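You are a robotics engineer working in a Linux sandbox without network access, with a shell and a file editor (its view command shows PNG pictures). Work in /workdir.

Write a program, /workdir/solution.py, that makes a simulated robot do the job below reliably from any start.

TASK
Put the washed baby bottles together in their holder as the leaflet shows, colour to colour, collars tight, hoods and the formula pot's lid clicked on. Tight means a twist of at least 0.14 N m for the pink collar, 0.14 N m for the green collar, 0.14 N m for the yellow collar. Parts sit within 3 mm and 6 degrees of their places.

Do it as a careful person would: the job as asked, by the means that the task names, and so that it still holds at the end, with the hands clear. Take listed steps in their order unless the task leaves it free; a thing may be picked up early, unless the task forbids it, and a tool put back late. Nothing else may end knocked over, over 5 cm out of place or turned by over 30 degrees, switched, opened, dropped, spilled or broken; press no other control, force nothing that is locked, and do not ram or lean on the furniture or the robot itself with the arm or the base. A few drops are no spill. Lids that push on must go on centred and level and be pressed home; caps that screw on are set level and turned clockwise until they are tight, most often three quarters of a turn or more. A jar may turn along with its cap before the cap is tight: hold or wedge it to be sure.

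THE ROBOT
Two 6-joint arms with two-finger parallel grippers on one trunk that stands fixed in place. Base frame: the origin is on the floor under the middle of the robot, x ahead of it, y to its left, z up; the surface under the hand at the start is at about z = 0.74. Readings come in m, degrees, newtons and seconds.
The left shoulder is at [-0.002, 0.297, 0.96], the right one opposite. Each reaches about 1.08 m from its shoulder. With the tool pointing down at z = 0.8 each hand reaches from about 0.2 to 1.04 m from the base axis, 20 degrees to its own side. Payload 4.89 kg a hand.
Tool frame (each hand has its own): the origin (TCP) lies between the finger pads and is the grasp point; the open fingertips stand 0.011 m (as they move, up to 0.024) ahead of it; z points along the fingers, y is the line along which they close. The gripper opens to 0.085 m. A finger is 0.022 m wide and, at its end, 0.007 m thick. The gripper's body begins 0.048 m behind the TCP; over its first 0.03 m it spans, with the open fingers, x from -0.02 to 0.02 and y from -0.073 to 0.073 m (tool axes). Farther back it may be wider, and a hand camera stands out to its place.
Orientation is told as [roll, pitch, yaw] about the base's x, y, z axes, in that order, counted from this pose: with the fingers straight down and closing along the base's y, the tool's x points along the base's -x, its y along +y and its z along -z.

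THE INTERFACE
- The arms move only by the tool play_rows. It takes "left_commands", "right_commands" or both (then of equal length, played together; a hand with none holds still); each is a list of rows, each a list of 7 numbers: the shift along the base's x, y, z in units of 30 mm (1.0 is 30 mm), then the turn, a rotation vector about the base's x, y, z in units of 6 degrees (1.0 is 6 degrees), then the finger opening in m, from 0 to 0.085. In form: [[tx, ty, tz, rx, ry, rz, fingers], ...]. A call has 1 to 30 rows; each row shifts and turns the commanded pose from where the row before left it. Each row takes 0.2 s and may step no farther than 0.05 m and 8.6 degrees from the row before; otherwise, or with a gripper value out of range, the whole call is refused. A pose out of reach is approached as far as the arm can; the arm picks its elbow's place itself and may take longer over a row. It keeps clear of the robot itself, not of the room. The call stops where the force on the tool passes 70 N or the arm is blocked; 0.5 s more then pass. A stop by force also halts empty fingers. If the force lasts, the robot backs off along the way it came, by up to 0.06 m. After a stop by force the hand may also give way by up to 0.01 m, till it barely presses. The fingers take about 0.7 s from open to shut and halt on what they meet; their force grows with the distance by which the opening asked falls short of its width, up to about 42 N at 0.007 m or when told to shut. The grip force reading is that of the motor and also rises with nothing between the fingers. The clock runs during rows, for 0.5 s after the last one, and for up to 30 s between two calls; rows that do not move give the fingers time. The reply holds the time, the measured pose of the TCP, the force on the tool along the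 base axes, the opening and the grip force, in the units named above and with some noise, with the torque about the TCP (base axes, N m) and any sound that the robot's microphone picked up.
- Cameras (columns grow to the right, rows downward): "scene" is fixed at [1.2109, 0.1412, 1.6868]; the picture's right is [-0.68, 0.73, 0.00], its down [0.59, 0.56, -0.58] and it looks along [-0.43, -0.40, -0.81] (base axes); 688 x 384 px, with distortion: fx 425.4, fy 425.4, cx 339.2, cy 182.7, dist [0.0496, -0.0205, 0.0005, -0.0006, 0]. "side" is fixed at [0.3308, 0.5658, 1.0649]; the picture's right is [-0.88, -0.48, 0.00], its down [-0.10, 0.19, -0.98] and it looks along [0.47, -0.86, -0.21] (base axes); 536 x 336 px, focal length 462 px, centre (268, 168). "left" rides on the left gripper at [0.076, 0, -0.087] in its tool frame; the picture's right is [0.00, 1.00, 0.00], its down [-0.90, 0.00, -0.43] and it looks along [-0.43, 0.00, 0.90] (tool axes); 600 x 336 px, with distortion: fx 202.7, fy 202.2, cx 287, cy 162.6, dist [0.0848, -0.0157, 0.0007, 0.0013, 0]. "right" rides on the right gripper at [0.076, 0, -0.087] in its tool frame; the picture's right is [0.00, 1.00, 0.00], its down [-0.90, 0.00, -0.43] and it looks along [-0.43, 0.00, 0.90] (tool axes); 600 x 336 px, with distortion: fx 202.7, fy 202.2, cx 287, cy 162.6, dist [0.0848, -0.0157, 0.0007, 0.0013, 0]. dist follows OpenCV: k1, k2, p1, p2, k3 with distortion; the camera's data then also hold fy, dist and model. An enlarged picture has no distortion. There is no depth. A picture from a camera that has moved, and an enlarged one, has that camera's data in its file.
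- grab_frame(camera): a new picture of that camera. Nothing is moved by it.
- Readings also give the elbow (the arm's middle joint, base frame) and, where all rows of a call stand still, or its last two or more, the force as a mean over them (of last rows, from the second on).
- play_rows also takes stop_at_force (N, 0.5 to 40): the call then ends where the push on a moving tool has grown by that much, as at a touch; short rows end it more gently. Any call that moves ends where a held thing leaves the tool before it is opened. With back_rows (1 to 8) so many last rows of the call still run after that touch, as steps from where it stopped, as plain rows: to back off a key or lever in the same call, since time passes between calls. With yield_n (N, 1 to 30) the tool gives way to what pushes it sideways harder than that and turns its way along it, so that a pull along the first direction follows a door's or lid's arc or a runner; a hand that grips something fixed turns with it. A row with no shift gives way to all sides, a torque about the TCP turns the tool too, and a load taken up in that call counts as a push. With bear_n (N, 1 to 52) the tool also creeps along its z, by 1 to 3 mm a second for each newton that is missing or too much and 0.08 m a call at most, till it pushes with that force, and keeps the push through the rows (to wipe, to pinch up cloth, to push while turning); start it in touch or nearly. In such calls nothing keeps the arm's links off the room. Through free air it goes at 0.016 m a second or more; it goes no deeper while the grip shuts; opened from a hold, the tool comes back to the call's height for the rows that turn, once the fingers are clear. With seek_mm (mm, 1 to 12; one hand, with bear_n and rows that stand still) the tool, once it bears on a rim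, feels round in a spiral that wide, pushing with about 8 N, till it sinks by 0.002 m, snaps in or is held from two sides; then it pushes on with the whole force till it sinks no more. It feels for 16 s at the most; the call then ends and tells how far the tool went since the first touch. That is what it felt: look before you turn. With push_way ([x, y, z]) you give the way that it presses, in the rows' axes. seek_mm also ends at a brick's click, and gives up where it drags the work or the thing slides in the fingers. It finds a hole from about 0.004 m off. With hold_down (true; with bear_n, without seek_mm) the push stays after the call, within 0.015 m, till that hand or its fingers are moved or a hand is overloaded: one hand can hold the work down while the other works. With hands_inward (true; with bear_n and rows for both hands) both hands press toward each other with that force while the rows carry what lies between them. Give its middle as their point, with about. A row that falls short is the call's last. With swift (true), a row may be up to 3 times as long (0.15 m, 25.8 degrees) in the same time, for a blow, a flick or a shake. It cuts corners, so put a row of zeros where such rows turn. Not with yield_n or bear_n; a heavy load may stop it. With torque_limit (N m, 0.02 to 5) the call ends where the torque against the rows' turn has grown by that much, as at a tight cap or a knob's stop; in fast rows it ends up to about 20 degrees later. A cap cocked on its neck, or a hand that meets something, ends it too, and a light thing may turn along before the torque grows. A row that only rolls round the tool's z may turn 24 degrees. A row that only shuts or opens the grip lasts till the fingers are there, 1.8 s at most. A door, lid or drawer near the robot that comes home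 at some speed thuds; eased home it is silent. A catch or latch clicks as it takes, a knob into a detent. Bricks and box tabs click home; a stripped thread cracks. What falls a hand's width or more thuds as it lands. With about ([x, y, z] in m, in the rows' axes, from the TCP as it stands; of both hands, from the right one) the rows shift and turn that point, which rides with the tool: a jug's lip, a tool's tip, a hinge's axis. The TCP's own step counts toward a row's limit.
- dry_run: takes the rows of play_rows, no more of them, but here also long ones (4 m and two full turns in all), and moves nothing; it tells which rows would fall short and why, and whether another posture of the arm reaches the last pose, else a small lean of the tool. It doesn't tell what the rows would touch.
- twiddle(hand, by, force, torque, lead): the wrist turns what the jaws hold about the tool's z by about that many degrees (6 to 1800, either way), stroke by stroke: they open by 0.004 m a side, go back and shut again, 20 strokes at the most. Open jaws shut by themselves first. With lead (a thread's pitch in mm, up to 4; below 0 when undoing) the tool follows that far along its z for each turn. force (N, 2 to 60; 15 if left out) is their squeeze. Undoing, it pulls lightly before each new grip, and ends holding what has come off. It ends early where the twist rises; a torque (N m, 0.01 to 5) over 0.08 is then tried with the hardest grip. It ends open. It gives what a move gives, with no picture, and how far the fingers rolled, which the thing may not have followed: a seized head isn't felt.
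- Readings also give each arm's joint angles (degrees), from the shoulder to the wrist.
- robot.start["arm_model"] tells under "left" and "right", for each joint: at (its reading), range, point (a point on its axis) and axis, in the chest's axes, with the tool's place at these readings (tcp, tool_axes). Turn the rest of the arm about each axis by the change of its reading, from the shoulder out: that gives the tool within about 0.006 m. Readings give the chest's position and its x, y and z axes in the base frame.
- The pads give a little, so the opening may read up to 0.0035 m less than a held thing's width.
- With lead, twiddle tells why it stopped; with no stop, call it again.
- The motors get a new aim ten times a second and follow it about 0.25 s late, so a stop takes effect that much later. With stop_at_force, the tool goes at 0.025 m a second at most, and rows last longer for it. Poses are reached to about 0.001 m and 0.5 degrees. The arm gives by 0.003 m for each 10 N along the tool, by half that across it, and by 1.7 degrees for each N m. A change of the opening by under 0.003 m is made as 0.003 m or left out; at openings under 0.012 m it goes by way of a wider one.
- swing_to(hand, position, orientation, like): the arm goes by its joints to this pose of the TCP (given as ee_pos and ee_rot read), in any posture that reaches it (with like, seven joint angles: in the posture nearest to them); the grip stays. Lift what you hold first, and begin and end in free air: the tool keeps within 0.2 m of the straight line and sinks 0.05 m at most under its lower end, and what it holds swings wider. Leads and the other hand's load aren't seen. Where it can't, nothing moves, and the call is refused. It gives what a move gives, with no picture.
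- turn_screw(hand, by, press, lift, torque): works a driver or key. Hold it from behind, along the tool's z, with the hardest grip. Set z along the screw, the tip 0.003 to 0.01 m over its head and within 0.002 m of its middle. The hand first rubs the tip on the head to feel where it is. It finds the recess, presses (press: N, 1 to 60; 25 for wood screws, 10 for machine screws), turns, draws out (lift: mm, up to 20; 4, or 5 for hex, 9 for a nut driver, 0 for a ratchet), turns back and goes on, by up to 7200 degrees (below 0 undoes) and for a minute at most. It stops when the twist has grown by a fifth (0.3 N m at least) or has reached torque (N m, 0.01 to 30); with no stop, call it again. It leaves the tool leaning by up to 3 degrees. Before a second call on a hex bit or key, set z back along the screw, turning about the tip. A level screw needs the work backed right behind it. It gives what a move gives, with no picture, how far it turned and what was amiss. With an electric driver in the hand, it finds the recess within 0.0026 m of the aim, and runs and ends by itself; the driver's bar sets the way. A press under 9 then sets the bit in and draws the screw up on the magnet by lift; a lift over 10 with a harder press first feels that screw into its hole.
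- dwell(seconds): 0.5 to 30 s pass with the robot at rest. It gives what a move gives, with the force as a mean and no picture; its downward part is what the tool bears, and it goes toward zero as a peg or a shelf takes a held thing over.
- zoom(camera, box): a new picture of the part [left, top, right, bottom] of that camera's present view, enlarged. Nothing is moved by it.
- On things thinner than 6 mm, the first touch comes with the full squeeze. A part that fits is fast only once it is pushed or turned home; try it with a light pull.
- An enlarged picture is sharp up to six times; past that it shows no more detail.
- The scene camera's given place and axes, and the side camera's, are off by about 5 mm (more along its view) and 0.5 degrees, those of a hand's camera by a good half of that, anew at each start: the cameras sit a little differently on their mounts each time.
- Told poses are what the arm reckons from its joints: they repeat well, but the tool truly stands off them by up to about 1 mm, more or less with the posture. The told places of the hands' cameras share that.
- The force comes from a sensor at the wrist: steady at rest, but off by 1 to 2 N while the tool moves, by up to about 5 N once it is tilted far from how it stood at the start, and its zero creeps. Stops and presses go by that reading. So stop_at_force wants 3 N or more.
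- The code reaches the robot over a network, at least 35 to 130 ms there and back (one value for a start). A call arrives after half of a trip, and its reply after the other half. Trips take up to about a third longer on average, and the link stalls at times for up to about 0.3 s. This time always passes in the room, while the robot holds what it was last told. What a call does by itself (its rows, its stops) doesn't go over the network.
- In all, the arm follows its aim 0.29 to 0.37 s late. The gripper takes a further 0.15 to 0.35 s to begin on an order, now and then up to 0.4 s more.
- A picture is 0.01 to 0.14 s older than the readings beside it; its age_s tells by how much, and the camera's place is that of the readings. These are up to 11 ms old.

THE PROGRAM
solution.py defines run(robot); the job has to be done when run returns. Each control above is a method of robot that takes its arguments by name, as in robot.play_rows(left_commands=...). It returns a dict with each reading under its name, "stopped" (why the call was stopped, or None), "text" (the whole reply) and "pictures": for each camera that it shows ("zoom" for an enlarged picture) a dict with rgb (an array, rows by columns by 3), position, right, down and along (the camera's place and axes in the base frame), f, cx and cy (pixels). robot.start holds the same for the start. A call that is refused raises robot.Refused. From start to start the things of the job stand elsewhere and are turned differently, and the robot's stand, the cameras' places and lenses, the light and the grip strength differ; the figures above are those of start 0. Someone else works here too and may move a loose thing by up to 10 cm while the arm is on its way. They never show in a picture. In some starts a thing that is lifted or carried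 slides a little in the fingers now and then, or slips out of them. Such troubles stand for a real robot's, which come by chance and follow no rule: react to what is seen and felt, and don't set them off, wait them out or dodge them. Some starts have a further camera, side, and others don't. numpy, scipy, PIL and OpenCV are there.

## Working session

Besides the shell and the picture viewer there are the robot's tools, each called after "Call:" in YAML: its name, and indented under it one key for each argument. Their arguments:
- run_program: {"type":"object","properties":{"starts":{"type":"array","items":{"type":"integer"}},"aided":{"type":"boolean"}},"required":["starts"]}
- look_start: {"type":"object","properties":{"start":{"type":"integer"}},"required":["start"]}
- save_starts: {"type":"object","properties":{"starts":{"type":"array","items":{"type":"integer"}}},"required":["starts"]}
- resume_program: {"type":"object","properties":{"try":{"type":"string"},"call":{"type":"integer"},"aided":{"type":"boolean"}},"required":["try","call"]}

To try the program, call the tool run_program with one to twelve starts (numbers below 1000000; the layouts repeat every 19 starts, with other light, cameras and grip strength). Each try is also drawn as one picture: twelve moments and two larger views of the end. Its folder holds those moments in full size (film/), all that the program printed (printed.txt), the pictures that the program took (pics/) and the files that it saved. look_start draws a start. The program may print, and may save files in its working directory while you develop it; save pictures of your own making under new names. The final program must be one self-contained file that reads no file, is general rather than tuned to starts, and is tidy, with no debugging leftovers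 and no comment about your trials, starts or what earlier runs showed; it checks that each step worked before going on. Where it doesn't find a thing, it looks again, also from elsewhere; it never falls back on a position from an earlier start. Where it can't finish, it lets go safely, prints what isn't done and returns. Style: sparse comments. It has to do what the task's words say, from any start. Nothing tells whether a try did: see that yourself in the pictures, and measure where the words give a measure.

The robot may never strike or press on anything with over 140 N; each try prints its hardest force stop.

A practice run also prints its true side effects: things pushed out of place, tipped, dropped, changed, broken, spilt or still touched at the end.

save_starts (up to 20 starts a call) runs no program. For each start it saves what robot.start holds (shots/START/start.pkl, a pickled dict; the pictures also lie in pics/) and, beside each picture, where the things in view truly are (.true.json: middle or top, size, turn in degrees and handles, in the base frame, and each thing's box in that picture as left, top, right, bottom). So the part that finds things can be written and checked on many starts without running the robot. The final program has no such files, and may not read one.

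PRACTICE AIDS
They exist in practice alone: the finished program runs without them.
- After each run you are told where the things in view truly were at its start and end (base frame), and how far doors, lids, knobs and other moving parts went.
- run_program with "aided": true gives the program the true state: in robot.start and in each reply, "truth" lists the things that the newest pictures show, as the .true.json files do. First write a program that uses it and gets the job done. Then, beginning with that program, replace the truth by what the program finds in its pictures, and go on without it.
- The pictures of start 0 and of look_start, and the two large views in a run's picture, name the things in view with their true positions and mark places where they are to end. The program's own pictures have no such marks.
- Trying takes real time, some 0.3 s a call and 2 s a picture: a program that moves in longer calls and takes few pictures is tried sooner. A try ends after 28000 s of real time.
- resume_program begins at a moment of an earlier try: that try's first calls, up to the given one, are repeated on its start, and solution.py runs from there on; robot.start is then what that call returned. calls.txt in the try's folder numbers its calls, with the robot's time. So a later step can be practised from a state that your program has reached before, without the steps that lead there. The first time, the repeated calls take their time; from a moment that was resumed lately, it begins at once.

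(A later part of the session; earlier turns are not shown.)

```bash
cd /workdir && ls && wc -l src/*.py && cat src/a.py
```

```text
cam.py
dbg.py
dev.py
dv.py
e1.py
e2.py
e3.py
e4.py
e5.py
e6.py
ec.py
ed.py
pics
runs
shots
solution.py
src
start0
t1.py
t10.py
t11.py
t12.py
t13.py
t2.py
t3.py
t4.py
t5.py
t6.py
t7.py
t8.py
t9.py
tile.py
truth.py
v
  229 src/a.py
  285 src/b.py
  336 src/c.py
   26 src/cam0.py
  107 src/core0.py
  144 src/d.py
   98 src/fit0.py
 1225 total
"""Puts the baby bottles and the formula pot together in their holder."""
from collections import Counter

import cv2
import numpy as np
from scipy.ndimage import map_coordinates
from scipy.spatial.transform import Rotation

TABLE = 0.74
UP = np.array([0.0, 0.0, 1.0])

# Outlines of the parts: (radius, height) from the foot up.
PROFILES = {
    'bottle': [(0.0225, 0), (0.025, 0.0025), (0.025, 0.084), (0.0235, 0.089), (0.0172, 0.097), (0.0172, 0.11)],
    'tube': [(0.003, 0), (0.004, 0.002), (0.004, 0.066), (0.0135, 0.078), (0.0135, 0.08), (0.017, 0.08),
             (0.017, 0.083), (0.0108, 0.083), (0.0108, 0.092), (0.0098, 0.093)],
    'teat': [(0.0165, 0), (0.0165, 0.003), (0.013, 0.003), (0.013, 0.011), (0.0118, 0.017), (0.009, 0.0215),
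             (0.0055, 0.026), (0.005, 0.029), (0.0056, 0.033), (0.0036, 0.038)],
    'collar': [(0.023, 0), (0.023, 0.012), (0.0208, 0.012), (0.0208, 0.019), (0.02, 0.02)],
    'hood': [(0.0235, 0), (0.0235, 0.037), (0.0222, 0.042), (0.018, 0.046)],
    'pot': [(0.023, 0), (0.025, 0.002), (0.025, 0.062)],
    'lid': [(0.027, 0), (0.027, 0.012), (0.026, 0.013)],
    'ring': [(0.0313, 0), (0.0313, 0.0001)],
}
# How far down a part the fingers reach, and its width there.
BITES = {'bottle': (0.054, 0.05), 'tube': (0.072, 0.033), 'teat': (0.005, 0.024), 'collar': (0.003, 0.048),
         'hood': (0.014, 0.048), 'pot': (0.035, 0.05), 'lid': (0.002, 0.054)}
# Height of each part's foot over the table once it is fitted.
SEATS = {'bottle': 0.006, 'tube': 0.036, 'teat': 0.119, 'collar': 0.105, 'hood': 0.117, 'pot': 0.006, 'lid': 0.06}
WELLS = {'pink': 0.12, 'green': 0.04, 'yellow': -0.04, 'purple': -0.12}
HOLDER = np.array([0.086, 0.33, 0.0323])
OWN_COLOURS = {'tube': 'blue', 'teat': 'amber'}
STEPS = [(kind, well) for kind in ('bottle', 'tube', 'teat', 'collar', 'hood')
         for well in ('pink', 'green', 'yellow')] + [('pot', 'purple'), ('lid', 'purple')]

# The workplace, counted from the holder's middle: boxes as x0, x1, y0, y1, height.
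WALLS = [(-1.5, 0.6, -0.7, -0.425, 2), (0.38, 0.6, -0.7, 1.5, 2)]
CLUTTER = [(-0.125, -0.025, 0.385, 0.53, 0.015), (-0.102, -0.048, 0.423, 0.477, 0.1),
           (-0.087, -0.057, 0.45, 0.6, 0.085), (0.018, 0.068, 0.39, 0.44, 0.025), (0.015, 0.075, 0.47, 0.67, 0.05),
           (0.105, 0.135, 0.42, 0.55, 0.02), (-0.16, -0.12, 0.555, 0.595, 0.06), (-0.4, -0.1, 0.63, 0.9, 0.04)]
LEAFLETS = [(0.15, -0.208, 0.207), (0.17, 0.328, 0.747)]
LEAFLET_LEAN, LEAFLET_LENGTH = np.radians(31), 0.315
RACK_PLACE, RACK = (0.1, 0.255), np.array([0.04, 0.17, 0.048])
TABLE_EDGES = np.array([[-0.4, -0.42], [0.37, 0.56]])


class Trouble(Exception):
    """A step did not go as it should."""


# ---------------------------------------------------------------- geometry

def rot(axis, angle):
    angle = np.asarray(angle, float)
    i, j = (axis + 1) % 3, (axis + 2) % 3
    R = np.zeros(angle.shape + (3, 3))
    R[..., axis, axis] = 1
    R[..., i, i] = R[..., j, j] = np.cos(angle)
    R[..., j, i], R[..., i, j] = np.sin(angle), -np.sin(angle)
    return R


def turn(vector):
    return Rotation.from_rotvec(vector).as_matrix()


def rotvec(R):
    return Rotation.from_matrix(R).as_rotvec()


def pose(point, R=np.eye(3)):
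    point = np.asarray(point, float)
    T = np.zeros(np.broadcast_shapes(point.shape[:-1], R.shape[:-2]) + (4, 4))
    T[..., :3, :3], T[..., :3, 3], T[..., 3, 3] = R, point, 1
    return T


def shifted(T, shift):
    return pose(T[..., :3, 3] + shift, T[..., :3, :3])


def backed(T, distance):
    return shifted(T, -distance * T[..., :3, 2])


def turned(T, R, centre):
    return pose(centre + R @ (T[:3, 3] - centre), R @ T[:3, :3])


def apply(T, points):
    return points @ np.swapaxes(T[..., :3, :3], -1, -2) + T[..., None, :3, 3]


def between(A, B):
    return B[:3, 3] - A[:3, 3], rotvec(B[:3, :3] @ A[:3, :3].T)


def norm(v):
    return np.linalg.norm(v, axis=-1)


def box(frame, x0, x1, y0, y1, height):
    return frame @ pose([(x0 + x1) / 2, (y0 + y1) / 2, 0]), np.array([(x1 - x0) / 2, (y1 - y0) / 2, height])


def gap(points, solids):
    """Distance to the nearest solid. A solid is a pose and half sizes: three for a box, two for a cylinder."""
    nearest = np.ones(points.shape[:-1])
    for T, half in solids:
        d = (points - T[:3, 3]) @ T[:3, :3]
        over = [np.abs(d[..., k]) for k in range(3)] if len(half) == 3 else \
            [np.hypot(d[..., 0], d[..., 1]), np.abs(d[..., 2])]
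        over = [o - h for o, h in zip(over, half)]
        outside = np.sqrt(sum(np.maximum(o, 0) ** 2 for o in over))
        nearest = np.minimum(nearest, outside + np.minimum(np.max(over, 0), 0))
    return nearest


class Part:
    """A round part. Its frame has its origin at the foot, z along the axis and y level."""

    def __init__(self, kind, colour, foot, axis=UP, hidden=0.0):
        self.kind, self.colour, self.hidden = kind, colour, hidden
        self.radius, self.length = np.max(PROFILES[kind], axis=0)
        self.move(foot, axis)

    def move(self, foot, axis):
        self.foot, self.axis = np.array(foot, float), np.array(axis, float)
        self.heading = np.arctan2(axis[1], axis[0])
        self.tilt = np.arctan2(np.hypot(axis[0], axis[1]), axis[2])
        self.frame = pose(foot, rot(2, self.heading) @ rot(1, self.tilt))
        self.middle = self.at(self.length / 2)

    def at(self, height):
        return self.foot + self.axis * height

    def copy(self, shift=0.0):
        return Part(self.kind, self.colour, self.foot + shift, self.axis, self.hidden)

    def profile(self):
        """The outline of what shows; the hidden length at the foot is left out."""
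        profile = np.array(PROFILES[self.kind], float)
        first = (np.interp(self.hidden, profile[:, 1], profile[:, 0]), self.hidden)
        return np.array([first] + [p for p in profile if p[1] > self.hidden])

    def solids(self):
        spans = {'tube': [(0.004, 0, 0.07), (0.017, 0.07, 0.093)], 'teat': [(0.0165, 0, 0.02), (0.007, 0.02, 0.038)]}
        return [(shifted(self.frame, self.axis * (low + high) / 2), np.array([radius, (high - low) / 2]))
                for radius, low, high in spans.get(self.kind, [(self.radius, 0, self.length)])]

    def spheres(self):
        if self.kind == 'tube':
            return np.array([(0, 0, z, 0.006) for z in np.arange(0.004, 0.07, 0.01)] + [(0, 0, 0.082, 0.017)])
        r = min(0.012, self.length / 2)
        return np.array([((self.radius - r) * np.cos(a), (self.radius - r) * np.sin(a), z, r + 0.001)
                         for z in np.linspace(r, self.length - r, int(self.length / 0.02) + 1)
                         for a in np.arange(8) * np.pi / 4])


# ---------------------------------------------------------------- the arms

MIRROR = {'right': np.array([1.0, 1, 1]), 'left': np.array([1.0, -1, 1])}
SHOULDER = np.array([0.06, -0.42, 0.96])
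UPPER_ARM, FOREARM, WRIST_1, WRIST_2, WRIST_3 = 0.425, 0.392, 0.134, 0.1, 0.242
JOINT_RANGE = np.radians([[-100, -60, 10, -50, 20, -168], [100, 106, 156, 262, 160, 168]])
FLANGE = np.array([[-1.0, 0, 0], [0, 0, 1], [0, 1, 0]])
CAMERA = np.array([0.076, 0, -0.087])


def tool_axes(yaw, slant=0.0):
    """Fingers down, slanted towards the heading yaw, with the camera on the other side."""
    return rot(2, yaw) @ rot(1, -np.asarray(slant, float)) @ np.diag([-1.0, 1, -1])


def forward(hand, q):
    """The tool's pose, and spheres (centres, radii) round the arm's links."""
    m = MIRROR[hand]
    R1 = rot(2, q[..., 0])
    R2 = R1 @ rot(1, q[..., 1])
    R3 = R2 @ rot(1, q[..., 2])
    R4 = R3 @ rot(1, -q[..., 3])
    R = R4 @ rot(0, -q[..., 4]) @ rot(1, q[..., 5]) @ FLANGE
    inward, fore = R1[..., 1], R3[..., 2]
    elbow = SHOULDER + UPPER_ARM * R2[..., 2]
    first = elbow + FOREARM * fore
    second = first + WRIST_1 * inward
    third = second + WRIST_2 * R4[..., 0]
    links = [(elbow + 0.03 * inward, 0.07), (elbow + 0.15 * inward, 0.075), (first - 0.012 * inward, 0.053),
             (first + 0.06 * inward, 0.048), (second - 0.015 * R4[..., 0], 0.055), (third, 0.05),
             (third - 0.02 * R[..., 2], 0.053)] + [(first - d * fore, 0.052) for d in (0.06, 0.13, 0.2, 0.28)]
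    T = pose((third + WRIST_3 * R[..., 2]) * m, m[:, None] * R * m)
    return T, np.stack([c * m for c, _ in links], -2), np.array([r for _, r in links])


def inverse(hand, T):
    """Joint angles with the elbow up; NaN where the pose is out of reach."""
    m = MIRROR[hand]
    R = m[:, None] * T[..., :3, :3] * m
    wrist = T[..., :3, 3] * m - WRIST_3 * R[..., 2] - SHOULDER
    out = np.hypot(wrist[..., 0], wrist[..., 1])
    with np.errstate(invalid='ignore'):
        q1 = np.arctan2(wrist[..., 1], wrist[..., 0]) - np.arcsin(WRIST_1 / out)
        R = rot(2, -q1) @ R
        q5 = np.arccos(np.clip(R[..., 1, 2], -1, 1))
        pitch = np.arctan2(-R[..., 0, 2], -R[..., 2, 2])
        r = np.sqrt(out ** 2 - WRIST_1 ** 2) - WRIST_2 * np.cos(pitch)
        z = wrist[..., 2] + WRIST_2 * np.sin(pitch)
        q3 = np.arccos((r * r + z * z - UPPER_ARM ** 2 - FOREARM ** 2) / (2 * UPPER_ARM * FOREARM))
        q2 = np.arctan2(r, z) - np.arctan2(FOREARM * np.sin(q3), UPPER_ARM + FOREARM * np.cos(q3))
        roll = rot(0, q5) @ rot(1, -pitch) @ R @ FLANGE.T
        q = np.stack([q1, q2, q3, q2 + q3 - pitch, q5, np.arctan2(roll[..., 0, 2], roll[..., 0, 0])], -1)
        return np.where(((q >= JOINT_RANGE[0]) & (q <= JOINT_RANGE[1])).all(-1, keepdims=True), q, np.nan)


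def fingertip(opening):
    """How far the fingertips stand ahead of the TCP."""
    return np.sqrt(0.0575 ** 2 - (opening / 2 - 0.0055) ** 2) - 0.033


def gripper_spheres(opening):
    """Spheres (x, y, z, radius) round the gripper in the tool frame; those of the pads come first."""
    y, tip = opening / 2, fingertip(opening)
    finger = [(0.006, y + 0.0035, tip - 0.005, 0.0055), (0.006, y + 0.004, tip - 0.015, 0.0065),
              (0.006, y + 0.007, tip - 0.028, 0.009), (0.008, y + 0.012, tip - 0.042, 0.012),
              (0.006, y + 0.022, tip - 0.052, 0.012), (0.005, y / 2 + 0.041, tip - 0.068, 0.013),
              (0.005, y / 5 + 0.051, tip - 0.091, 0.014)]
    body = [(0, 0.018, -0.069, 0.022), (0, -0.018, -0.069, 0.022), (0, 0, -0.112, 0.04), (0, 0, -0.145, 0.043),
            (0, 0, -0.19, 0.046), (0.081, 0, -0.092, 0.021), (0.052, 0, -0.105, 0.018), (-0.04, 0, -0.097, 0.023)]
    return np.array([(i * a, j * b, z, r) for a, b, z, r in finger for i in (1, -1) for j in (1, -1)] + body)
```

```bash
cd /workdir && cat src/b.py
```

```text
# ---------------------------------------------------------------- seeing

CHROMA = np.array([[0.866, -0.866, 0], [0.5, 0.5, -1]], np.float32)
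# Hue, its spread and the least saturation, once the table is taken as white.
COLOURS = {'pink': (1, 36, 0.14), 'amber': (66, 22, 0.27), 'yellow': (78, 20, 0.27), 'green': (171, 42, 0.14),
           'blue': (242, 20, 0.25), 'purple': (286, 22, 0.2)}
# Collars are deeper in colour than this, the other parts of their colour paler.
DEEP = {'pink': 0.335, 'green': 0.35, 'yellow': 0.515, 'amber': 0.52}


class View:
    def __init__(self, picture, mount=np.eye(4), white=None):
        rgb = np.asarray(picture['rgb'], np.float32)
        self.size = np.array(rgb.shape[1::-1])
        u, _, v = np.linalg.svd(np.array([picture['right'], picture['down'], picture['along']], float).T)
        self.told = pose(picture['position'], u @ v)
        self.focal = np.array([picture['f'], picture.get('fy', picture['f'])], float)
        self.centre = np.array([picture['cx'], picture['cy']], float)
        self.lens = np.array(picture.get('dist', np.zeros(5)), float)
        self.open = np.ones(rgb.shape[:2], np.uint8)
        self.remount(mount)
        self.white = self.table_colour(rgb) if white is None else white
        self.image = rgb / self.white.astype(np.float32)
        self.chroma = self.image @ CHROMA.T

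    def table_colour(self, rgb):
        x, y = np.meshgrid(np.arange(0.45, 0.8, 0.006), np.arange(-0.55, 0.2, 0.006))
        points = np.c_[x.ravel(), y.ravel(), np.full(x.size, TABLE)]
        pixels = np.stack([self.sample(rgb[..., k], points) for k in range(3)], -1)
        pixels = pixels[pixels.min(1) > 0] if pixels.any() else rgb.reshape(-1, 3) + 1
        pixels = pixels[pixels.mean(1) >= 0.6 * np.percentile(pixels.mean(1), 80)]
        white = np.median(pixels, 0)
        for _ in range(3):
            off = norm((pixels / white) @ CHROMA.T)
            white = np.median(pixels[off <= np.percentile(off, 70)], 0)
        return white

    def remount(self, mount):
        T = self.told @ mount
        self.eye, self.axes = T[:3, 3], T[:3, :3]

    def project(self, points):
        c = (points - self.eye) @ self.axes
        x, y = (np.clip(c[..., k] / np.maximum(c[..., 2], 1e-3), -2.2, 2.2) for k in (0, 1))
        k1, k2, p1, p2 = self.lens[:4]
        r = np.minimum(x * x + y * y, 3.2)
        radial = 1 + k1 * r + k2 * r * r
        return np.stack([x * radial + 2 * p1 * x * y + p2 * (r + 2 * x * x),
                         y * radial + p1 * (r + 2 * y * y) + 2 * p2 * x * y], -1) * self.focal + self.centre

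    def onto(self, pixel, height):
        flat = cv2.undistortPoints(((pixel - self.centre) / self.focal).reshape(1, 1, 2), np.eye(3), self.lens)
        ray = self.axes @ np.append(flat.ravel(), 1)
        return self.eye + ray * (height - self.eye[2]) / min(ray[2], -1e-3)

    def sample(self, image, points):
        uv = self.project(points)
        return map_coordinates(image, [uv[..., 1], uv[..., 0]], order=1, cval=0)

    def pixel(self, point):
        return norm(point - self.eye) / self.focal[0]

    def cover(self, centres, radii):
        """Marks what the given spheres hide."""
        ring = np.array([[np.cos(a), np.sin(a), 0] for a in np.arange(12) * np.pi / 6]) @ self.axes.T
        for centre, radius in zip(centres, radii):
            if (centre - self.eye) @ self.axes[:, 2] > 1.5 * radius:
                cv2.fillConvexPoly(self.open, self.project(centre + radius * ring).astype(np.int32), 0)

    def tint(self, colour):
        hue = np.radians(COLOURS[colour][0])
        return self.chroma @ np.float32([np.cos(hue), np.sin(hue)]), self.chroma @ np.float32([-np.sin(hue), np.cos(hue)])

    def segment(self):
        chroma = cv2.GaussianBlur(self.chroma, (0, 0), 0.7)
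        hue, strength = np.degrees(np.arctan2(chroma[..., 1], chroma[..., 0])), norm(chroma)
        self.saturation = strength / (cv2.GaussianBlur(self.image.max(-1), (0, 0), 0.7) + 0.02)
        self.masks = {}
        for colour, (middle, spread, least) in COLOURS.items():
            mask = (np.abs((hue - middle + 180) % 360 - 180) < spread) & (self.saturation > least) & (strength > 0.06)
            self.masks[colour] = cv2.morphologyEx(mask.astype(np.uint8) * self.open, cv2.MORPH_CLOSE, np.ones((3, 3)))
        self.unexplained = self.open.copy()

    def explain(self, part):
        mask = paint(project_circles(self, part), self.size)
        self.unexplained[cv2.dilate(mask, np.ones((5, 5))) > 0] = 0


def project_circles(view, part):
    a = np.arange(24) * np.pi / 12
    r, z = part.profile().T[:, :, None]
    return view.project(apply(part.frame, np.stack([r * np.cos(a), r * np.sin(a), z + 0 * a], -1)))


def paint(circles, size):
    mask = np.zeros(size[::-1], np.uint8)
    circles = (circles * 8).astype(np.int32)
    for a, b in zip(circles[:-1], circles[1:]):
        cv2.fillConvexPoly(mask, cv2.convexHull(np.r_[a, b]), 1, shift=3)
    return mask


def window(image, low, high, stride):
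    out = np.zeros((high - low)[::-1] * stride, np.float32)
    low, high = low * stride, high * stride
    a, b = np.maximum(low, 0), np.minimum(high, image.shape[::-1])
    if (b > a).all():
        out[a[1] - low[1]:b[1] - low[1], a[0] - low[0]:b[0] - low[0]] = image[a[1]:b[1], a[0]:b[0]]
    return np.ascontiguousarray(out[::stride, ::stride])


def match(view, part, search=2):
    """Slides the part's silhouette over its colour: the best score, the share in sight, the part moved there."""
    circles = project_circles(view, part)
    if (circles.max((0, 1)) < 0).any() or (circles.min((0, 1)) > view.size).any() or np.ptp(circles, axis=(0, 1)).max() > 400:
        return 0.0, 0.0, part
    stride = max(1, int(np.ptp(circles, axis=(0, 1)).min() / 18), search // 8)
    circles, search, cell = circles / stride, -(-search // stride), stride * view.pixel(part.middle)
    band = int(max(2, 0.005 / cell))
    low, high = circles.min((0, 1)).astype(int) - band - 1, circles.max((0, 1)).astype(int) + band + 2
    inner = paint(circles - low, high - low).astype(np.float32)
    outer = cv2.dilate(inner, cv2.getStructuringElement(cv2.MORPH_ELLIPSE, (2 * band + 1,) * 2)) - inner
    if part.kind == 'collar' and abs(part.axis[2]) > 0.9:
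        bore = circles[-1 if part.axis[2] > 0 else 0] - low
        cv2.fillConvexPoly(inner, np.round(bore.mean(0) + 0.65 * (bore - bore.mean(0))).astype(np.int32), 0)
    known = window(view.unexplained, low - search, high + search, stride)
    colour = window(view.masks[part.colour], low - search, high + search, stride) * known
    filled, seen, spilt, around = (cv2.matchTemplate(image, template, cv2.TM_CCORR)
                                   for template in (inner, outer) for image in (colour, known))
    share = np.abs(seen) / max(inner.sum(), 1)
    score = filled / (seen + 1) - spilt / (around + 1)
    row, column = np.unravel_index(np.argmax(score * np.sqrt(share)), score.shape)
    shift, best = np.array([column, row]) - search, float(score[row, column])
    inside = inner * colour[row:row + inner.shape[0], column:column + inner.shape[1]] > 0
    if part.colour in DEEP and inside.any():
        deeper = np.median(window(view.saturation, low + shift, high + shift, stride)[inside]) - DEEP[part.colour]
        best -= np.clip(5 * (-deeper if part.kind == 'collar' else deeper), 0, 0.3)
    moved = view.onto(view.project(part.middle) + shift * stride, part.middle[2])
    return best, float(share[row, column]), part.copy(moved - part.middle)


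def outline(view, part):
    """Points on the part's outer silhouette, with their outward normals."""
    eye = (view.eye - part.foot) @ part.frame[:3, :3]
    profile = np.r_[[[0, part.hidden]], part.profile(), [[0, part.length]]]
    step = np.diff(profile, axis=0)
    normal = np.c_[step[:, 1], -step[:, 0]] / norm(step)[:, None]
    bearing = np.arctan2(eye[1], eye[0])
    facing = (profile[:-1, 0] * normal[:, 0] - normal[:, 1] * (eye[2] - profile[:-1, 1])) / \
        (normal[:, 0] * norm(eye[:2]) + 1e-12)
    half = np.arccos(np.clip(facing, -1, 1))
    points, normals = [], []
    for k, (r, z) in enumerate(profile[:-1]):
        if abs(facing[k]) < 1:
            n = int(norm(step[k]) / 0.0015) + 1
            side = profile[k] + np.outer((np.arange(n) + 0.5) / n, step[k])
            for a in (bearing - half[k], bearing + half[k]):
                spread = np.array([[np.cos(a), np.sin(a), 0], [0, 0, 1]])
                points.append(side @ spread)
                normals.append(np.tile(normal[k] @ spread, (n, 1)))
        if k > (part.hidden > 0) and step[k - 1, 0] * step[k, 1] > step[k - 1, 1] * step[k, 0]:
            a = np.linspace(-np.pi, np.pi, int(r * 4000), endpoint=False)
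            a = a[(np.abs(a) < half[k]) != (np.abs(a) < half[k - 1])] + bearing
            radial = np.c_[np.cos(a), np.sin(a), 0 * a]
            rim = r * radial + z * UP
            across = np.cross(np.cross(UP, radial), rim - eye)
            out, up = normal[k] + normal[k - 1]
            across *= np.sign((across * (out * radial + up * UP)).sum(1))[:, None]
            points.append(rim)
            normals.append(across / (norm(across)[:, None] + 1e-12))
    points, normals = apply(part.frame, np.concatenate(points)), np.concatenate(normals) @ part.frame[:3, :3].T
    free = (1 - paint(project_circles(view, part), view.size)) * view.open
    beside = view.sample(free, points + max(0.0012, 1.8 * view.pixel(part.middle)) * normals) > 0
    return points[beside], normals[beside]


def edges(view, part, reach):
    """Outline points, their normals, how far out the colour really ends there, and how many were tried."""
    points, normals = outline(view, part)
    step, flank = max(0.6 * view.pixel(part.middle), 0.0002), 3
    n = int(reach / step) + flank + 2
    t = np.arange(-n, n + 1) * step
    lines = points[:, None] + normals[:, None] * t[:, None]
    along, across = (view.sample(image, lines) for image in view.tint(part.colour))
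    along = np.maximum(along, 0)
    drop = (along[:, :-2] - along[:, 2:])[:, flank - 1:len(t) - flank - 1]
    first = np.argmax(drop * np.exp(-0.5 * (t[flank:-flank] / reach) ** 2), 1)
    row = np.arange(len(points))
    ramp = along[row[:, None], first[:, None] + np.arange(2 * flank + 1)]
    inside, outside = ramp[:, :1], ramp[:, -1:]
    level = np.clip((ramp - outside) / np.maximum(inside - outside, 1e-3), 0.25, 0.75) * 2 - 0.5
    offsets = t[first] + (level.sum(1) - 0.5) * step
    good = (inside[:, 0] > 0.1) & (outside[:, 0] < 0.45 * inside[:, 0])
    good &= np.abs(across[row, first]) < 0.6 * inside[:, 0]
    good &= view.sample(view.open, lines[row, first + 2 * flank]) > 0
    return points[good], normals[good], offsets[good], len(points)


def robust_step(J, offsets, scale, so_far, sigma):
    """Least squares that shrugs off strays and keeps the summed steps within about sigma."""
    J, x = J * sigma / scale, np.zeros(len(sigma))
    for _ in range(8):
        weight = 1 / (1 + (J @ x - offsets / scale) ** 2)
        x = np.linalg.solve((J.T * weight) @ J + np.eye(len(x)), (J.T * weight) @ offsets / scale - so_far / sigma)
    return x * sigma


def fit(views, part, sigma, axes=np.eye(3), pivot=0.0, reaches=(0.006, 0.004, 0.002, 0.0012)):
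    """Lays the part's outline on its edges, by shifts and turns along axes. Gives it and the share that fits."""
    part, sigma, total = part.copy(), np.append(np.maximum(sigma, 1e-6), 5e-5), np.zeros(7)
    for reach in reaches:
        found = [edges(view, part, reach) for view in views]
        points, normals, offsets = (np.concatenate([f[k] for f in found]) for k in range(3))
        if len(points) < 12:
            return part, 0.0
        centre = part.at(pivot)
        J = np.c_[normals @ axes, np.cross(points - centre, normals) @ axes, np.ones(len(points))]
        x = robust_step(J, offsets, reach / 4, total, sigma)
        total[:6] += x[:6]
        axis = turn(axes @ x[3:6]) @ part.axis
        part.move(centre + axes @ x[:3] - pivot * axis, axis)
    near = max(0.0006, 0.5 * views[0].pixel(part.middle))
    return part, (np.abs(J @ x - offsets) < near).sum() / sum(f[3] for f in found)


def fit_resting(views, part, reaches=(0.008, 0.005, 0.003, 0.002, 0.0012)):
    if abs(part.axis[2]) > 0.9:
        return fit(views, part, [0.01, 0.01, 0, 0, 0, 0], reaches=reaches)
    pivot, pitch = (0.0815, 0.02) if part.kind == 'tube' else (part.length / 2, 0.003)
    return fit(views, part, [0.01, 0.01, 0.0001, 0, pitch, 0.3], rot(2, part.heading), pivot, reaches)


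def rings(holder):
    return [Part('ring', colour, apply(holder, np.array([[0, y, HOLDER[2]]]))[0]) for colour, y in WELLS.items()]


def spot_holder(views):
    """The likeliest pose of a row of four coloured rings, and how well it shows (0 to 1)."""
    cell = 0.0025
    x, y = np.meshgrid(np.arange(0.3, 1.15, cell), np.arange(-0.75, 0.5, cell), indexing='ij')
    plane = np.stack([x, y, np.full_like(x, TABLE + HOLDER[2])], -1)
    r = np.hypot(*np.mgrid[-17:18, -17:18]) * cell
    on, beside = np.abs(r - 0.029) < 0.003, np.abs(np.abs(r - 0.029) - 0.009) < 0.003
    kernel = (on / on.sum() - beside / beside.sum()).astype(np.float32)
    maps = {}
    for colour in WELLS:
        tints = (view.tint(colour) for view in views)
        layers = [view.sample(np.clip((along - np.abs(across)) / 0.12, 0, 1), plane)
                  for view, (along, across) in zip(views, tints)]
        maps[colour] = np.max([cv2.filter2D(layer, -1, kernel) for layer in layers], 0)
    best = (-1.0, None)
    for yaw in np.radians(np.arange(-40, 41, 1.5)):
        score = sum(np.roll(maps[colour], (round(d * np.sin(yaw) / cell), round(-d * np.cos(yaw) / cell)), (0, 1))
                    for colour, d in WELLS.items()) / 4
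        i = np.unravel_index(np.argmax(score), score.shape)
        if score[i] > best[0]:
            best = (score[i], pose([x[i], y[i], TABLE], rot(2, yaw)))
    return best[1], best[0]


def fit_holder(views, holder, mount, calibrate=False):
    """The holder's pose from its rings, the camera's mount if asked, and the share of the rings that fits."""
    sigma = np.r_[0.02, 0.02, 0.1, np.repeat([0.003, 0.005] if calibrate else [1e-7, 1e-7], 3), 0.0003]
    total = np.zeros(10)
    for reach in (0.008, 0.006, 0.004, 0.002, 0.0015, 0.0012):
        J, offsets, tried = [], [], 1
        for view in views:
            for ring in rings(holder):
                points, normals, offset, count = edges(view, ring, reach)
                J.append(np.c_[normals[:, :2], np.cross(points - holder[:3, 3], normals)[:, 2], -normals @ view.axes,
                               -np.cross(points - view.eye, normals) @ view.axes, np.ones(len(points))])
                offsets.append(offset)
                tried += count
        J, offsets = np.concatenate(J), np.concatenate(offsets)
        if len(J) < 30:
            return holder, mount, 0.0
        x = robust_step(J, offsets, reach / 4, total, sigma)
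        total[:9] += x[:9]
        holder = pose(holder[:3, 3] + [x[0], x[1], 0], rot(2, x[2]) @ holder[:3, :3])
        mount = mount @ pose(x[3:6], turn(x[6:9]))
        for view in views:
            view.remount(mount)
    return holder, mount, (np.abs(J @ x - offsets) < 0.0007).sum() / tried
```

```bash
cd /workdir && cat src/c.py
```

```text
# ---------------------------------------------------------------- what is where

def resting_ways(kind, fallen):
    """How a part may rest: the tilt of its axis, the height of its middle, its hidden length."""
    radius, length = np.max(PROFILES[kind], axis=0)
    if kind == 'tube':
        return [(80, 0.011, 0), (94, 0.0195, 0), (0, length / 2, 0.05)]
    lying = (107, 0.0105, 0) if kind == 'teat' else (90, radius, 0)
    return [(0, length / 2, 0)] + [lying] * fallen


class World:
    def __init__(self, holder):
        self.holder = self.room = holder
        self.rack = holder @ pose([*RACK_PLACE, 0])
        self.loose, self.fitted = [], {}
        self.furniture = [box(holder, *sizes) for sizes in WALLS + CLUTTER] + [
            box(holder @ pose([x, 0, 0], rot(1, LEAFLET_LEAN)), 0, 0.14, y0, y1, LEAFLET_LENGTH) for x, y0, y1 in LEAFLETS]

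    def seat(self, kind, well):
        foot = apply(self.holder, np.array([[0, WELLS[well], SEATS[kind]]]))[0]
        return Part(kind, OWN_COLOURS.get(kind, well), foot)

    def stack(self, well):
        return [part for (_, where), part in self.fitted.items() if where == well]

    def fixtures(self):
        return self.furniture + [(T, size * [0.5, 0.5, 1]) for T, size in ((self.rack, RACK), (self.holder, HOLDER))]

    def solids(self, but=()):
        parts = [part for part in self.loose + list(self.fitted.values()) if part not in but]
        return self.fixtures() + [solid for part in parts for solid in part.solids()]

    def on_table(self, points, margin=0.0):
        local = ((points - self.room[:3, 3]) @ self.room[:3, :3])[..., :2]
        return ((local > TABLE_EDGES[0] + margin) & (local < TABLE_EDGES[1] - margin)).all(-1)

    def possible(self, part):
        if part.hidden:
            return gap(part.middle, [(self.rack, RACK / 2 + [0, 0, 0.03])]) < 0.01
        if part.kind == 'tube':
            return self.on_table(part.middle) and gap(part.middle, self.fixtures()) > -0.002
        return self.on_table(part.middle) and gap(np.append(part.middle[:2], TABLE + 0.01), self.fixtures()) > 0.005

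    def in_sight(self, view, part):
        ends = part.at(part.hidden + np.array([[0.4], [0.8]]) * (part.length - part.hidden))
        rays = ends[:, None] + np.linspace(0.03, 0.7, 40)[:, None] * (view.eye - ends)[:, None]
        return gap(rays, self.fixtures()).min() > 0

    def support(self, views, part):
        """How well the part shows in the views that can see its place (None if none can), and those views."""
        scores, weights, seeing = [], [], []
        for view in views:
            score, share, _ = match(view, part)
            if share > 0.55 and self.in_sight(view, part):
                scores.append(score)
                weights.append(share ** 3 / view.pixel(part.middle))
                seeing.append(view)
        return np.average(scores, weights=weights) if scores else None, seeing

    def guesses(self, view, wanted, fallen):
        for kind, colour in wanted:
            _, _, stats, centres = cv2.connectedComponentsWithStats(view.masks[colour] * view.unexplained)
            for (_, _, width, height, area), centre in zip(stats[1:], centres[1:]):
                if area < 30 or area * view.pixel(view.onto(centre, TABLE)) ** 2 < 0.0003:
                    continue
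                tried = []
                for tilt, middle, hidden in resting_ways(kind, fallen):
                    spot = view.onto(centre, TABLE + middle)
                    if not self.on_table(spot, -0.03) or gap(spot, self.fixtures()) < -0.022:
                        continue
                    for heading in np.radians(np.arange(0, 360, 15) if tilt % 180 else [0]):
                        part = Part(kind, colour, np.zeros(3), rot(2, heading) @ rot(1, np.radians(tilt)) @ UP, hidden)
                        score, share, part = match(view, part.copy(spot - part.middle), int(max(width, height) / 3))
                        tried.append((score * share ** 0.5, part))
                tried.sort(key=lambda t: -t[0])
                for score, part in tried[:3]:
                    if score > max(0.3, tried[0][0] - 0.08):
                        part = match(view, part, 5)[2]
                        if self.possible(part) and self.in_sight(view, part):
                            yield fit_resting([view], part)[0] if abs(part.axis[2]) < 0.9 else part

    def observe(self, views):
        """Brings the list of loose parts up to date with these views, and returns the parts that they show."""
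        for view in views:
            view.segment()
            for part in list(self.fitted.values()) + rings(self.holder):
                view.explain(part)
        scores = [self.support(views, part)[0] for part in self.loose]
        known = [part for part, score in zip(self.loose, scores) if score is None or score > 0.35]
        needed = Counter((kind, OWN_COLOURS.get(kind, well)) for kind, well in STEPS if (kind, well) not in self.fitted)
        found = []

        def accept(guesses, enough):
            for score, part in sorted(((self.support(views, g)[0] or 0, g) for g in guesses), key=lambda g: -g[0]):
                if score > enough and not touching(part, found):
                    score, seeing = self.support(views, part)
                    if seeing and score > enough:
                        found.append(fit_resting(seeing, part)[0])
                        found[-1].score = score
                        for view in views:
                            view.explain(found[-1])

        def missing(others=()):
            return sorted(needed - Counter((part.kind, part.colour) for part in found + list(others)))

        accept(known, 0.75)
        for view in views:
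            accept(list(self.guesses(view, missing(), False)), 0.75)
        accept([g for view in views for g in self.guesses(view, missing(), False)], 0.62)
        known = [part for part in known if not touching(part, found)]
        accept([g for view in views for g in self.guesses(view, missing(known), True)], 0.5)
        spare = needed - Counter((part.kind, part.colour) for part in found)
        self.loose = found + [part for part in known if spare[part.kind, part.colour] and not touching(part, found)]
        return found


def touching(part, others):
    points = part.at(np.linspace(0.2, 0.8, 4)[:, None] * part.length)
    return gap(points, [solid for other in others for solid in other.solids()]).min() < 0.006


# ---------------------------------------------------------------- planning

SPINS = np.radians(np.arange(0, 360, 15))
SLANTS = np.radians(np.arange(-180, 180, 5))
PAD_SPHERES, FINGER_SPHERES = 8, 16
# How far over its seat a part meets the work on its way down.
ENTRIES = {'bottle': 0.027, 'tube': 0.08, 'teat': 0.011, 'collar': 0.052, 'hood': 0.041, 'pot': 0.027, 'lid': 0.009}
LEAN = np.radians(10)


def hold(kind, spin, slant):
    """The tool's pose in the frame of a part that it holds, slanted against the part's axis."""
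    reach, width = BITES[kind]
    slant = np.asarray(slant, float)
    sin, cos = np.sin(slant), np.cos(slant)
    contact = np.stack([0.006 * sin, 0 * sin, fingertip(width) - 0.007 + 0 * sin], -1)
    lead = 0.007 * np.abs(cos) + (0.011 - 0.006 * np.abs(sin)) * np.abs(sin)
    R = tool_axes(spin, slant)
    return pose((reach + lead)[..., None] * UP - np.einsum('...ij,...j->...i', R, contact), R)


def standoff(part):
    """How far to draw the open hand back until it is clear of the part."""
    return max(0.03, part.length - BITES[part.kind][0]) + 0.03


def lift(part):
    return part.hidden + 0.03


def open_for(part, slack=0.02):
    return max(BITES[part.kind][1], 2 * part.radius) + slack


class Plan:
    def __init__(self, hand, part, goal, slant, spin, place, cost):
        self.hand, self.part, self.goal, self.slant, self.spin = hand, part, goal, slant, spin
        self.place, self.cost = place, cost

    @property
    def grasp(self):
        return self.part.frame @ hold(self.part.kind, self.spin, self.slant)


class Planner:
    def __init__(self, world, joints):
        self.world, self.joints = world, joints

    def obstacles(self, hand, but=()):
        other = 'left' if hand == 'right' else 'right'
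        T, centres, _ = forward(other, self.joints(other))
        centres = [centres[k] for k in (2, 4, 5, 9)] + [backed(T, d)[:3, 3] for d in (0.04, 0.12)]
        return self.world.solids(but) + [(pose(c), np.array([0.11, 0.1])) for c in centres] + \
            [(pose([0, 0, 0]), np.array([0.2, 0.6, 0.81]))]

    def spheres(self, hand, q, opening, load=None):
        T, centres, radii = forward(hand, q)
        spheres = gripper_spheres(opening) if load is None else np.r_[gripper_spheres(opening), load]
        return np.concatenate([apply(T, spheres[:, :3]), centres], -2), np.r_[spheres[:, 3], radii]

    def room_for(self, hand, poses, opening, work=()):
        """The least clearance over the first axis of poses. Only the fingers may come close to the work."""
        q = inverse(hand, poses)
        room = np.full(poses.shape[1:-2], -1.0)
        reached = np.isfinite(q).all((0, -1))
        if reached.any():
            centres, radii = self.spheres(hand, q[:, reached], opening)
            free = gap(centres, self.obstacles(hand, work)) - radii
            free[..., PAD_SPHERES:] = np.minimum(free, centres[..., 2] - radii - TABLE)[..., PAD_SPHERES:]
            close = gap(centres, [solid for part in work for solid in part.solids()]) - radii
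            free[..., FINGER_SPHERES:] = np.minimum(free, 2 * close + 0.006)[..., FINGER_SPHERES:]
            room[reached] = free.min((0, -1))
        return room, q[0]

    def ways(self, hand, part, slants, rise, opening, work):
        """Clearance, joints and poses for each slant and spin of the hand round a part."""
        T = part.frame @ hold(part.kind, SPINS, slants[:, None])
        level = (np.abs(T[..., 2, 1]) < 0.12) & (T[..., 2, 2] < -np.cos(np.radians(61)))
        room, q = np.full(level.shape, -1.0), np.zeros(level.shape + (6,))
        if level.any():
            P = T[level]
            path = [P, backed(P, standoff(part) / 2), backed(P, standoff(part)), shifted(P, UP * rise)]
            room[level], q[level] = self.room_for(hand, np.stack(path), opening, work)
        return room, q, T

    def plan(self, hand, part, goals, steepest=np.pi, stack=None):
        """The best way to take the part and put it at the first goal that allows one."""
        slants = SLANTS[np.abs(SLANTS) <= steepest + 1e-6]
        room, q, T = self.ways(hand, part, slants, lift(part), open_for(part), [part])
        cost = crowding(room) + 4 * np.arccos(-T[..., 2, 2].clip(-1, 1)) ** 2
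        cost += 0.03 * np.nan_to_num(np.abs(q[..., 5] - self.joints(hand)[5]))
        usable = np.isfinite(cost).any(1)
        slants, cost, q = slants[usable], cost[usable], q[usable]
        for goal in goals if usable.any() else ():
            rise = 0.03 + (0 if stack is None else ENTRIES[part.kind])
            room, q_goal, P = self.ways(hand, goal, slants, rise, open_for(part, 0.012), [part] + (stack or []))
            if stack and part.kind == 'collar' and (room > 0).any():
                for k in np.flatnonzero(room.max(1) > 0):
                    sweep = self.sweep(P[k, 0], goal, [part] + stack)
                    room[k][(sweep[0] - SPINS) % (2 * np.pi) > sweep[1] - np.radians(100)] = -1
            after = crowding(room) + 4 * np.arccos(-P[..., 2, 2].clip(-1, 1)) ** 2
            travel = np.nan_to_num(np.abs(q[:, :, None, 5] - q_goal[:, None, :, 5]))
            if stack and part.kind == 'collar':
                travel = np.nan_to_num(q_goal[:, None, :, 5]) * MIRROR[hand][1] * 5
            total = cost[:, :, None] + after[:, None, :] + 0.04 * travel
            k, i, j = np.unravel_index(np.argmin(total), total.shape)
            if np.isfinite(total[k, i, j]):
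                return Plan(hand, part, goal, slants[k], SPINS[i], P[k, j], total[k, i, j])
        return None

    def fitting(self, part, well):
        """How the right hand can bring the part straight to its seat."""
        steepest = np.radians(55 if part.kind == 'tube' else 20)
        return self.plan('right', part, [self.world.seat(part.kind, well)], steepest, self.world.stack(well))

    def free_places(self, part, well):
        """Open places on the table, handiest first, from which the part can be fitted."""
        x, y = np.meshgrid(np.arange(0.36, 0.92, 0.02), np.arange(-0.5, 0.2, 0.02))
        spots = np.c_[x.ravel(), y.ravel(), np.full(x.size, TABLE + 0.01)]
        spots = spots[self.world.on_table(spots, 0.07)]
        room = gap(spots, self.world.solids([part]))
        merit = np.minimum(room, 0.09) - 0.08 * norm(spots[:, :2] - [0.58, -0.15])
        merit[room < (0.06 if part.kind == 'tube' else 0.045)] = -np.inf
        upturned = part.axis[2] < -0.5
        for _ in range(14):
            if np.isinf(merit.max()):
                return
            spot = spots[np.argmax(merit)]
            merit[norm(spots - spot) < 0.05] = -np.inf
            tilt, middle, _ = resting_ways(part.kind, True)[1 if upturned else 0]
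            for heading in np.radians(np.arange(0, 360, 45) if tilt else [0]):
                goal = Part(part.kind, part.colour, np.zeros(3), rot(2, heading) @ rot(1, np.radians(tilt)) @ UP)
                goal = goal.copy(np.append(spot[:2], TABLE + middle) - goal.middle)
                if upturned or self.fitting(goal, well):
                    yield goal

    def staging(self, part, well):
        """How either hand can set the part down where it is easier to take."""
        for hand in MIRROR:
            plan = self.plan(hand, part, self.free_places(part, well))
            if plan:
                return plan
        return None

    def leaned(self, T, collar, angle):
        """The pose T after its bottle has been leaned in the well, towards the shoulder."""
        axis = np.cross(UP, SHOULDER - collar.foot)
        return turned(T, turn(angle * axis / norm(axis)), np.append(collar.foot[:2], TABLE + 0.019))

    def sweep(self, T, collar, work):
        """The longest clockwise stroke round a collar: where it starts, counted from T, and its length."""
        angles = np.radians(np.arange(0, 360, 7.5))
        upright = [turned(T, rot(2, -a), collar.foot) for a in angles]
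        path = np.array([[shifted(P, UP * 0.012) for P in upright], [self.leaned(P, collar, LEAN) for P in upright]])
        free = self.room_for('right', path, open_for(collar, 0.012), work)[0] > 0.004
        runs = [np.argmin(np.r_[np.roll(free, -k), False]) for k in range(len(free))]
        return -angles[np.argmax(runs)], (max(runs) - 1) * angles[1]

    def viewpoint(self, hand, point, distance, yaw, opening, load=None):
        """A pose from which the hand's camera shows the point clear of the fingers."""
        turns, slants = np.meshgrid(np.radians(np.arange(-90, 91, 15)), np.radians(np.arange(-30, 51, 5)))
        R = tool_axes(yaw + turns.ravel(), slants.ravel())
        T = pose(point - R @ (CAMERA + distance * np.array([-0.19, 0, 0.98])), R)
        room, _ = self.room_for(hand, T[None], opening)
        cost = np.where(room > 0.03, (np.abs(turns) + 2 * np.abs(slants + 0.04)).ravel(), np.inf)
        return T[np.argmin(cost)] if np.isfinite(cost.min()) else None

    def route(self, hand, goal, opening, load=None):
        """Joint angles along a free way to the goal pose, high over the table between its ends."""
        start, end = self.joints(hand), inverse(hand, goal)
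        if np.isnan(end).any():
            raise Trouble('a pose is out of reach')
        solids = self.obstacles(hand)

        def measure(q):
            centres, radii = self.spheres(hand, q, opening, load)
            return (gap(centres, solids) - radii).min(-1), (centres[..., 2] - radii).min(-1) - TABLE, centres[:, 0]

        end_room, end_height, end_tips = measure(np.array([start, end]))

        def free(a, b):
            room, height, tips = measure(np.linspace(a, b, int(np.abs(b - a).max() / 0.03) + 2))
            away = tips[:, None] - end_tips
            wanted = np.minimum(0.025, (np.minimum(end_room, 0.7 * end_room) - 0.001 + 0.2 * norm(away)).min(1))
            high = np.minimum(0.125, (end_height - 0.012 + norm(away[..., :2])).min(1))
            return (room > wanted).all() and (height > high).all()

        def stations(q):
            T = forward(hand, q)[0]
            inward = (SHOULDER * MIRROR[hand] + 0.15 * MIRROR[hand] * [0, 1, 0] - T[:3, 3]) * [1, 1, 0]
            options = [shifted(T, UP * up + inward / norm(inward) * back)
                       for up in (0.05, 0.11, 0.18) for back in (0, 0.06, 0.16)] + [backed(T, 0.07), backed(T, 0.15)]
            return [q] + [p for p in inverse(hand, np.array(options)) if np.isfinite(p).all() and free(q, p)]

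        if free(start, end):
            return [start, end]
        first, last = stations(start), stations(end)
        homes = [np.append(inverse(hand, pose([x, y * MIRROR[hand][1], 1.08], tool_axes(0)))[:5], roll)
                 for x, y in ((0.5, -0.25), (0.65, -0.2)) for roll in (start[5], end[5])]
        for middles in ([[]], [[h] for h in homes] + [homes[:2], homes[2:]]):
            paths = [[start, a, *m, b, end] for a in first for b in last for m in middles]
            paths.sort(key=lambda p: np.abs(np.diff(p, axis=0) * [1, 1, 0.7, 0.3, 0.3, 0.1]).sum())
            known = {}
            for path in paths[:300]:
                legs = [(a, b, a.tobytes() + b.tobytes()) for a, b in zip(path[1:-2], path[2:-1])]
                if all(known[key] if key in known else known.setdefault(key, free(a, b)) for a, b, key in legs):
                    return path
        raise Trouble('there is no free way for the arm')


def crowding(room):
    return np.where(room > 0.003, 1.5 * np.maximum(0, 1 - room / 0.02) ** 2, np.inf)
```

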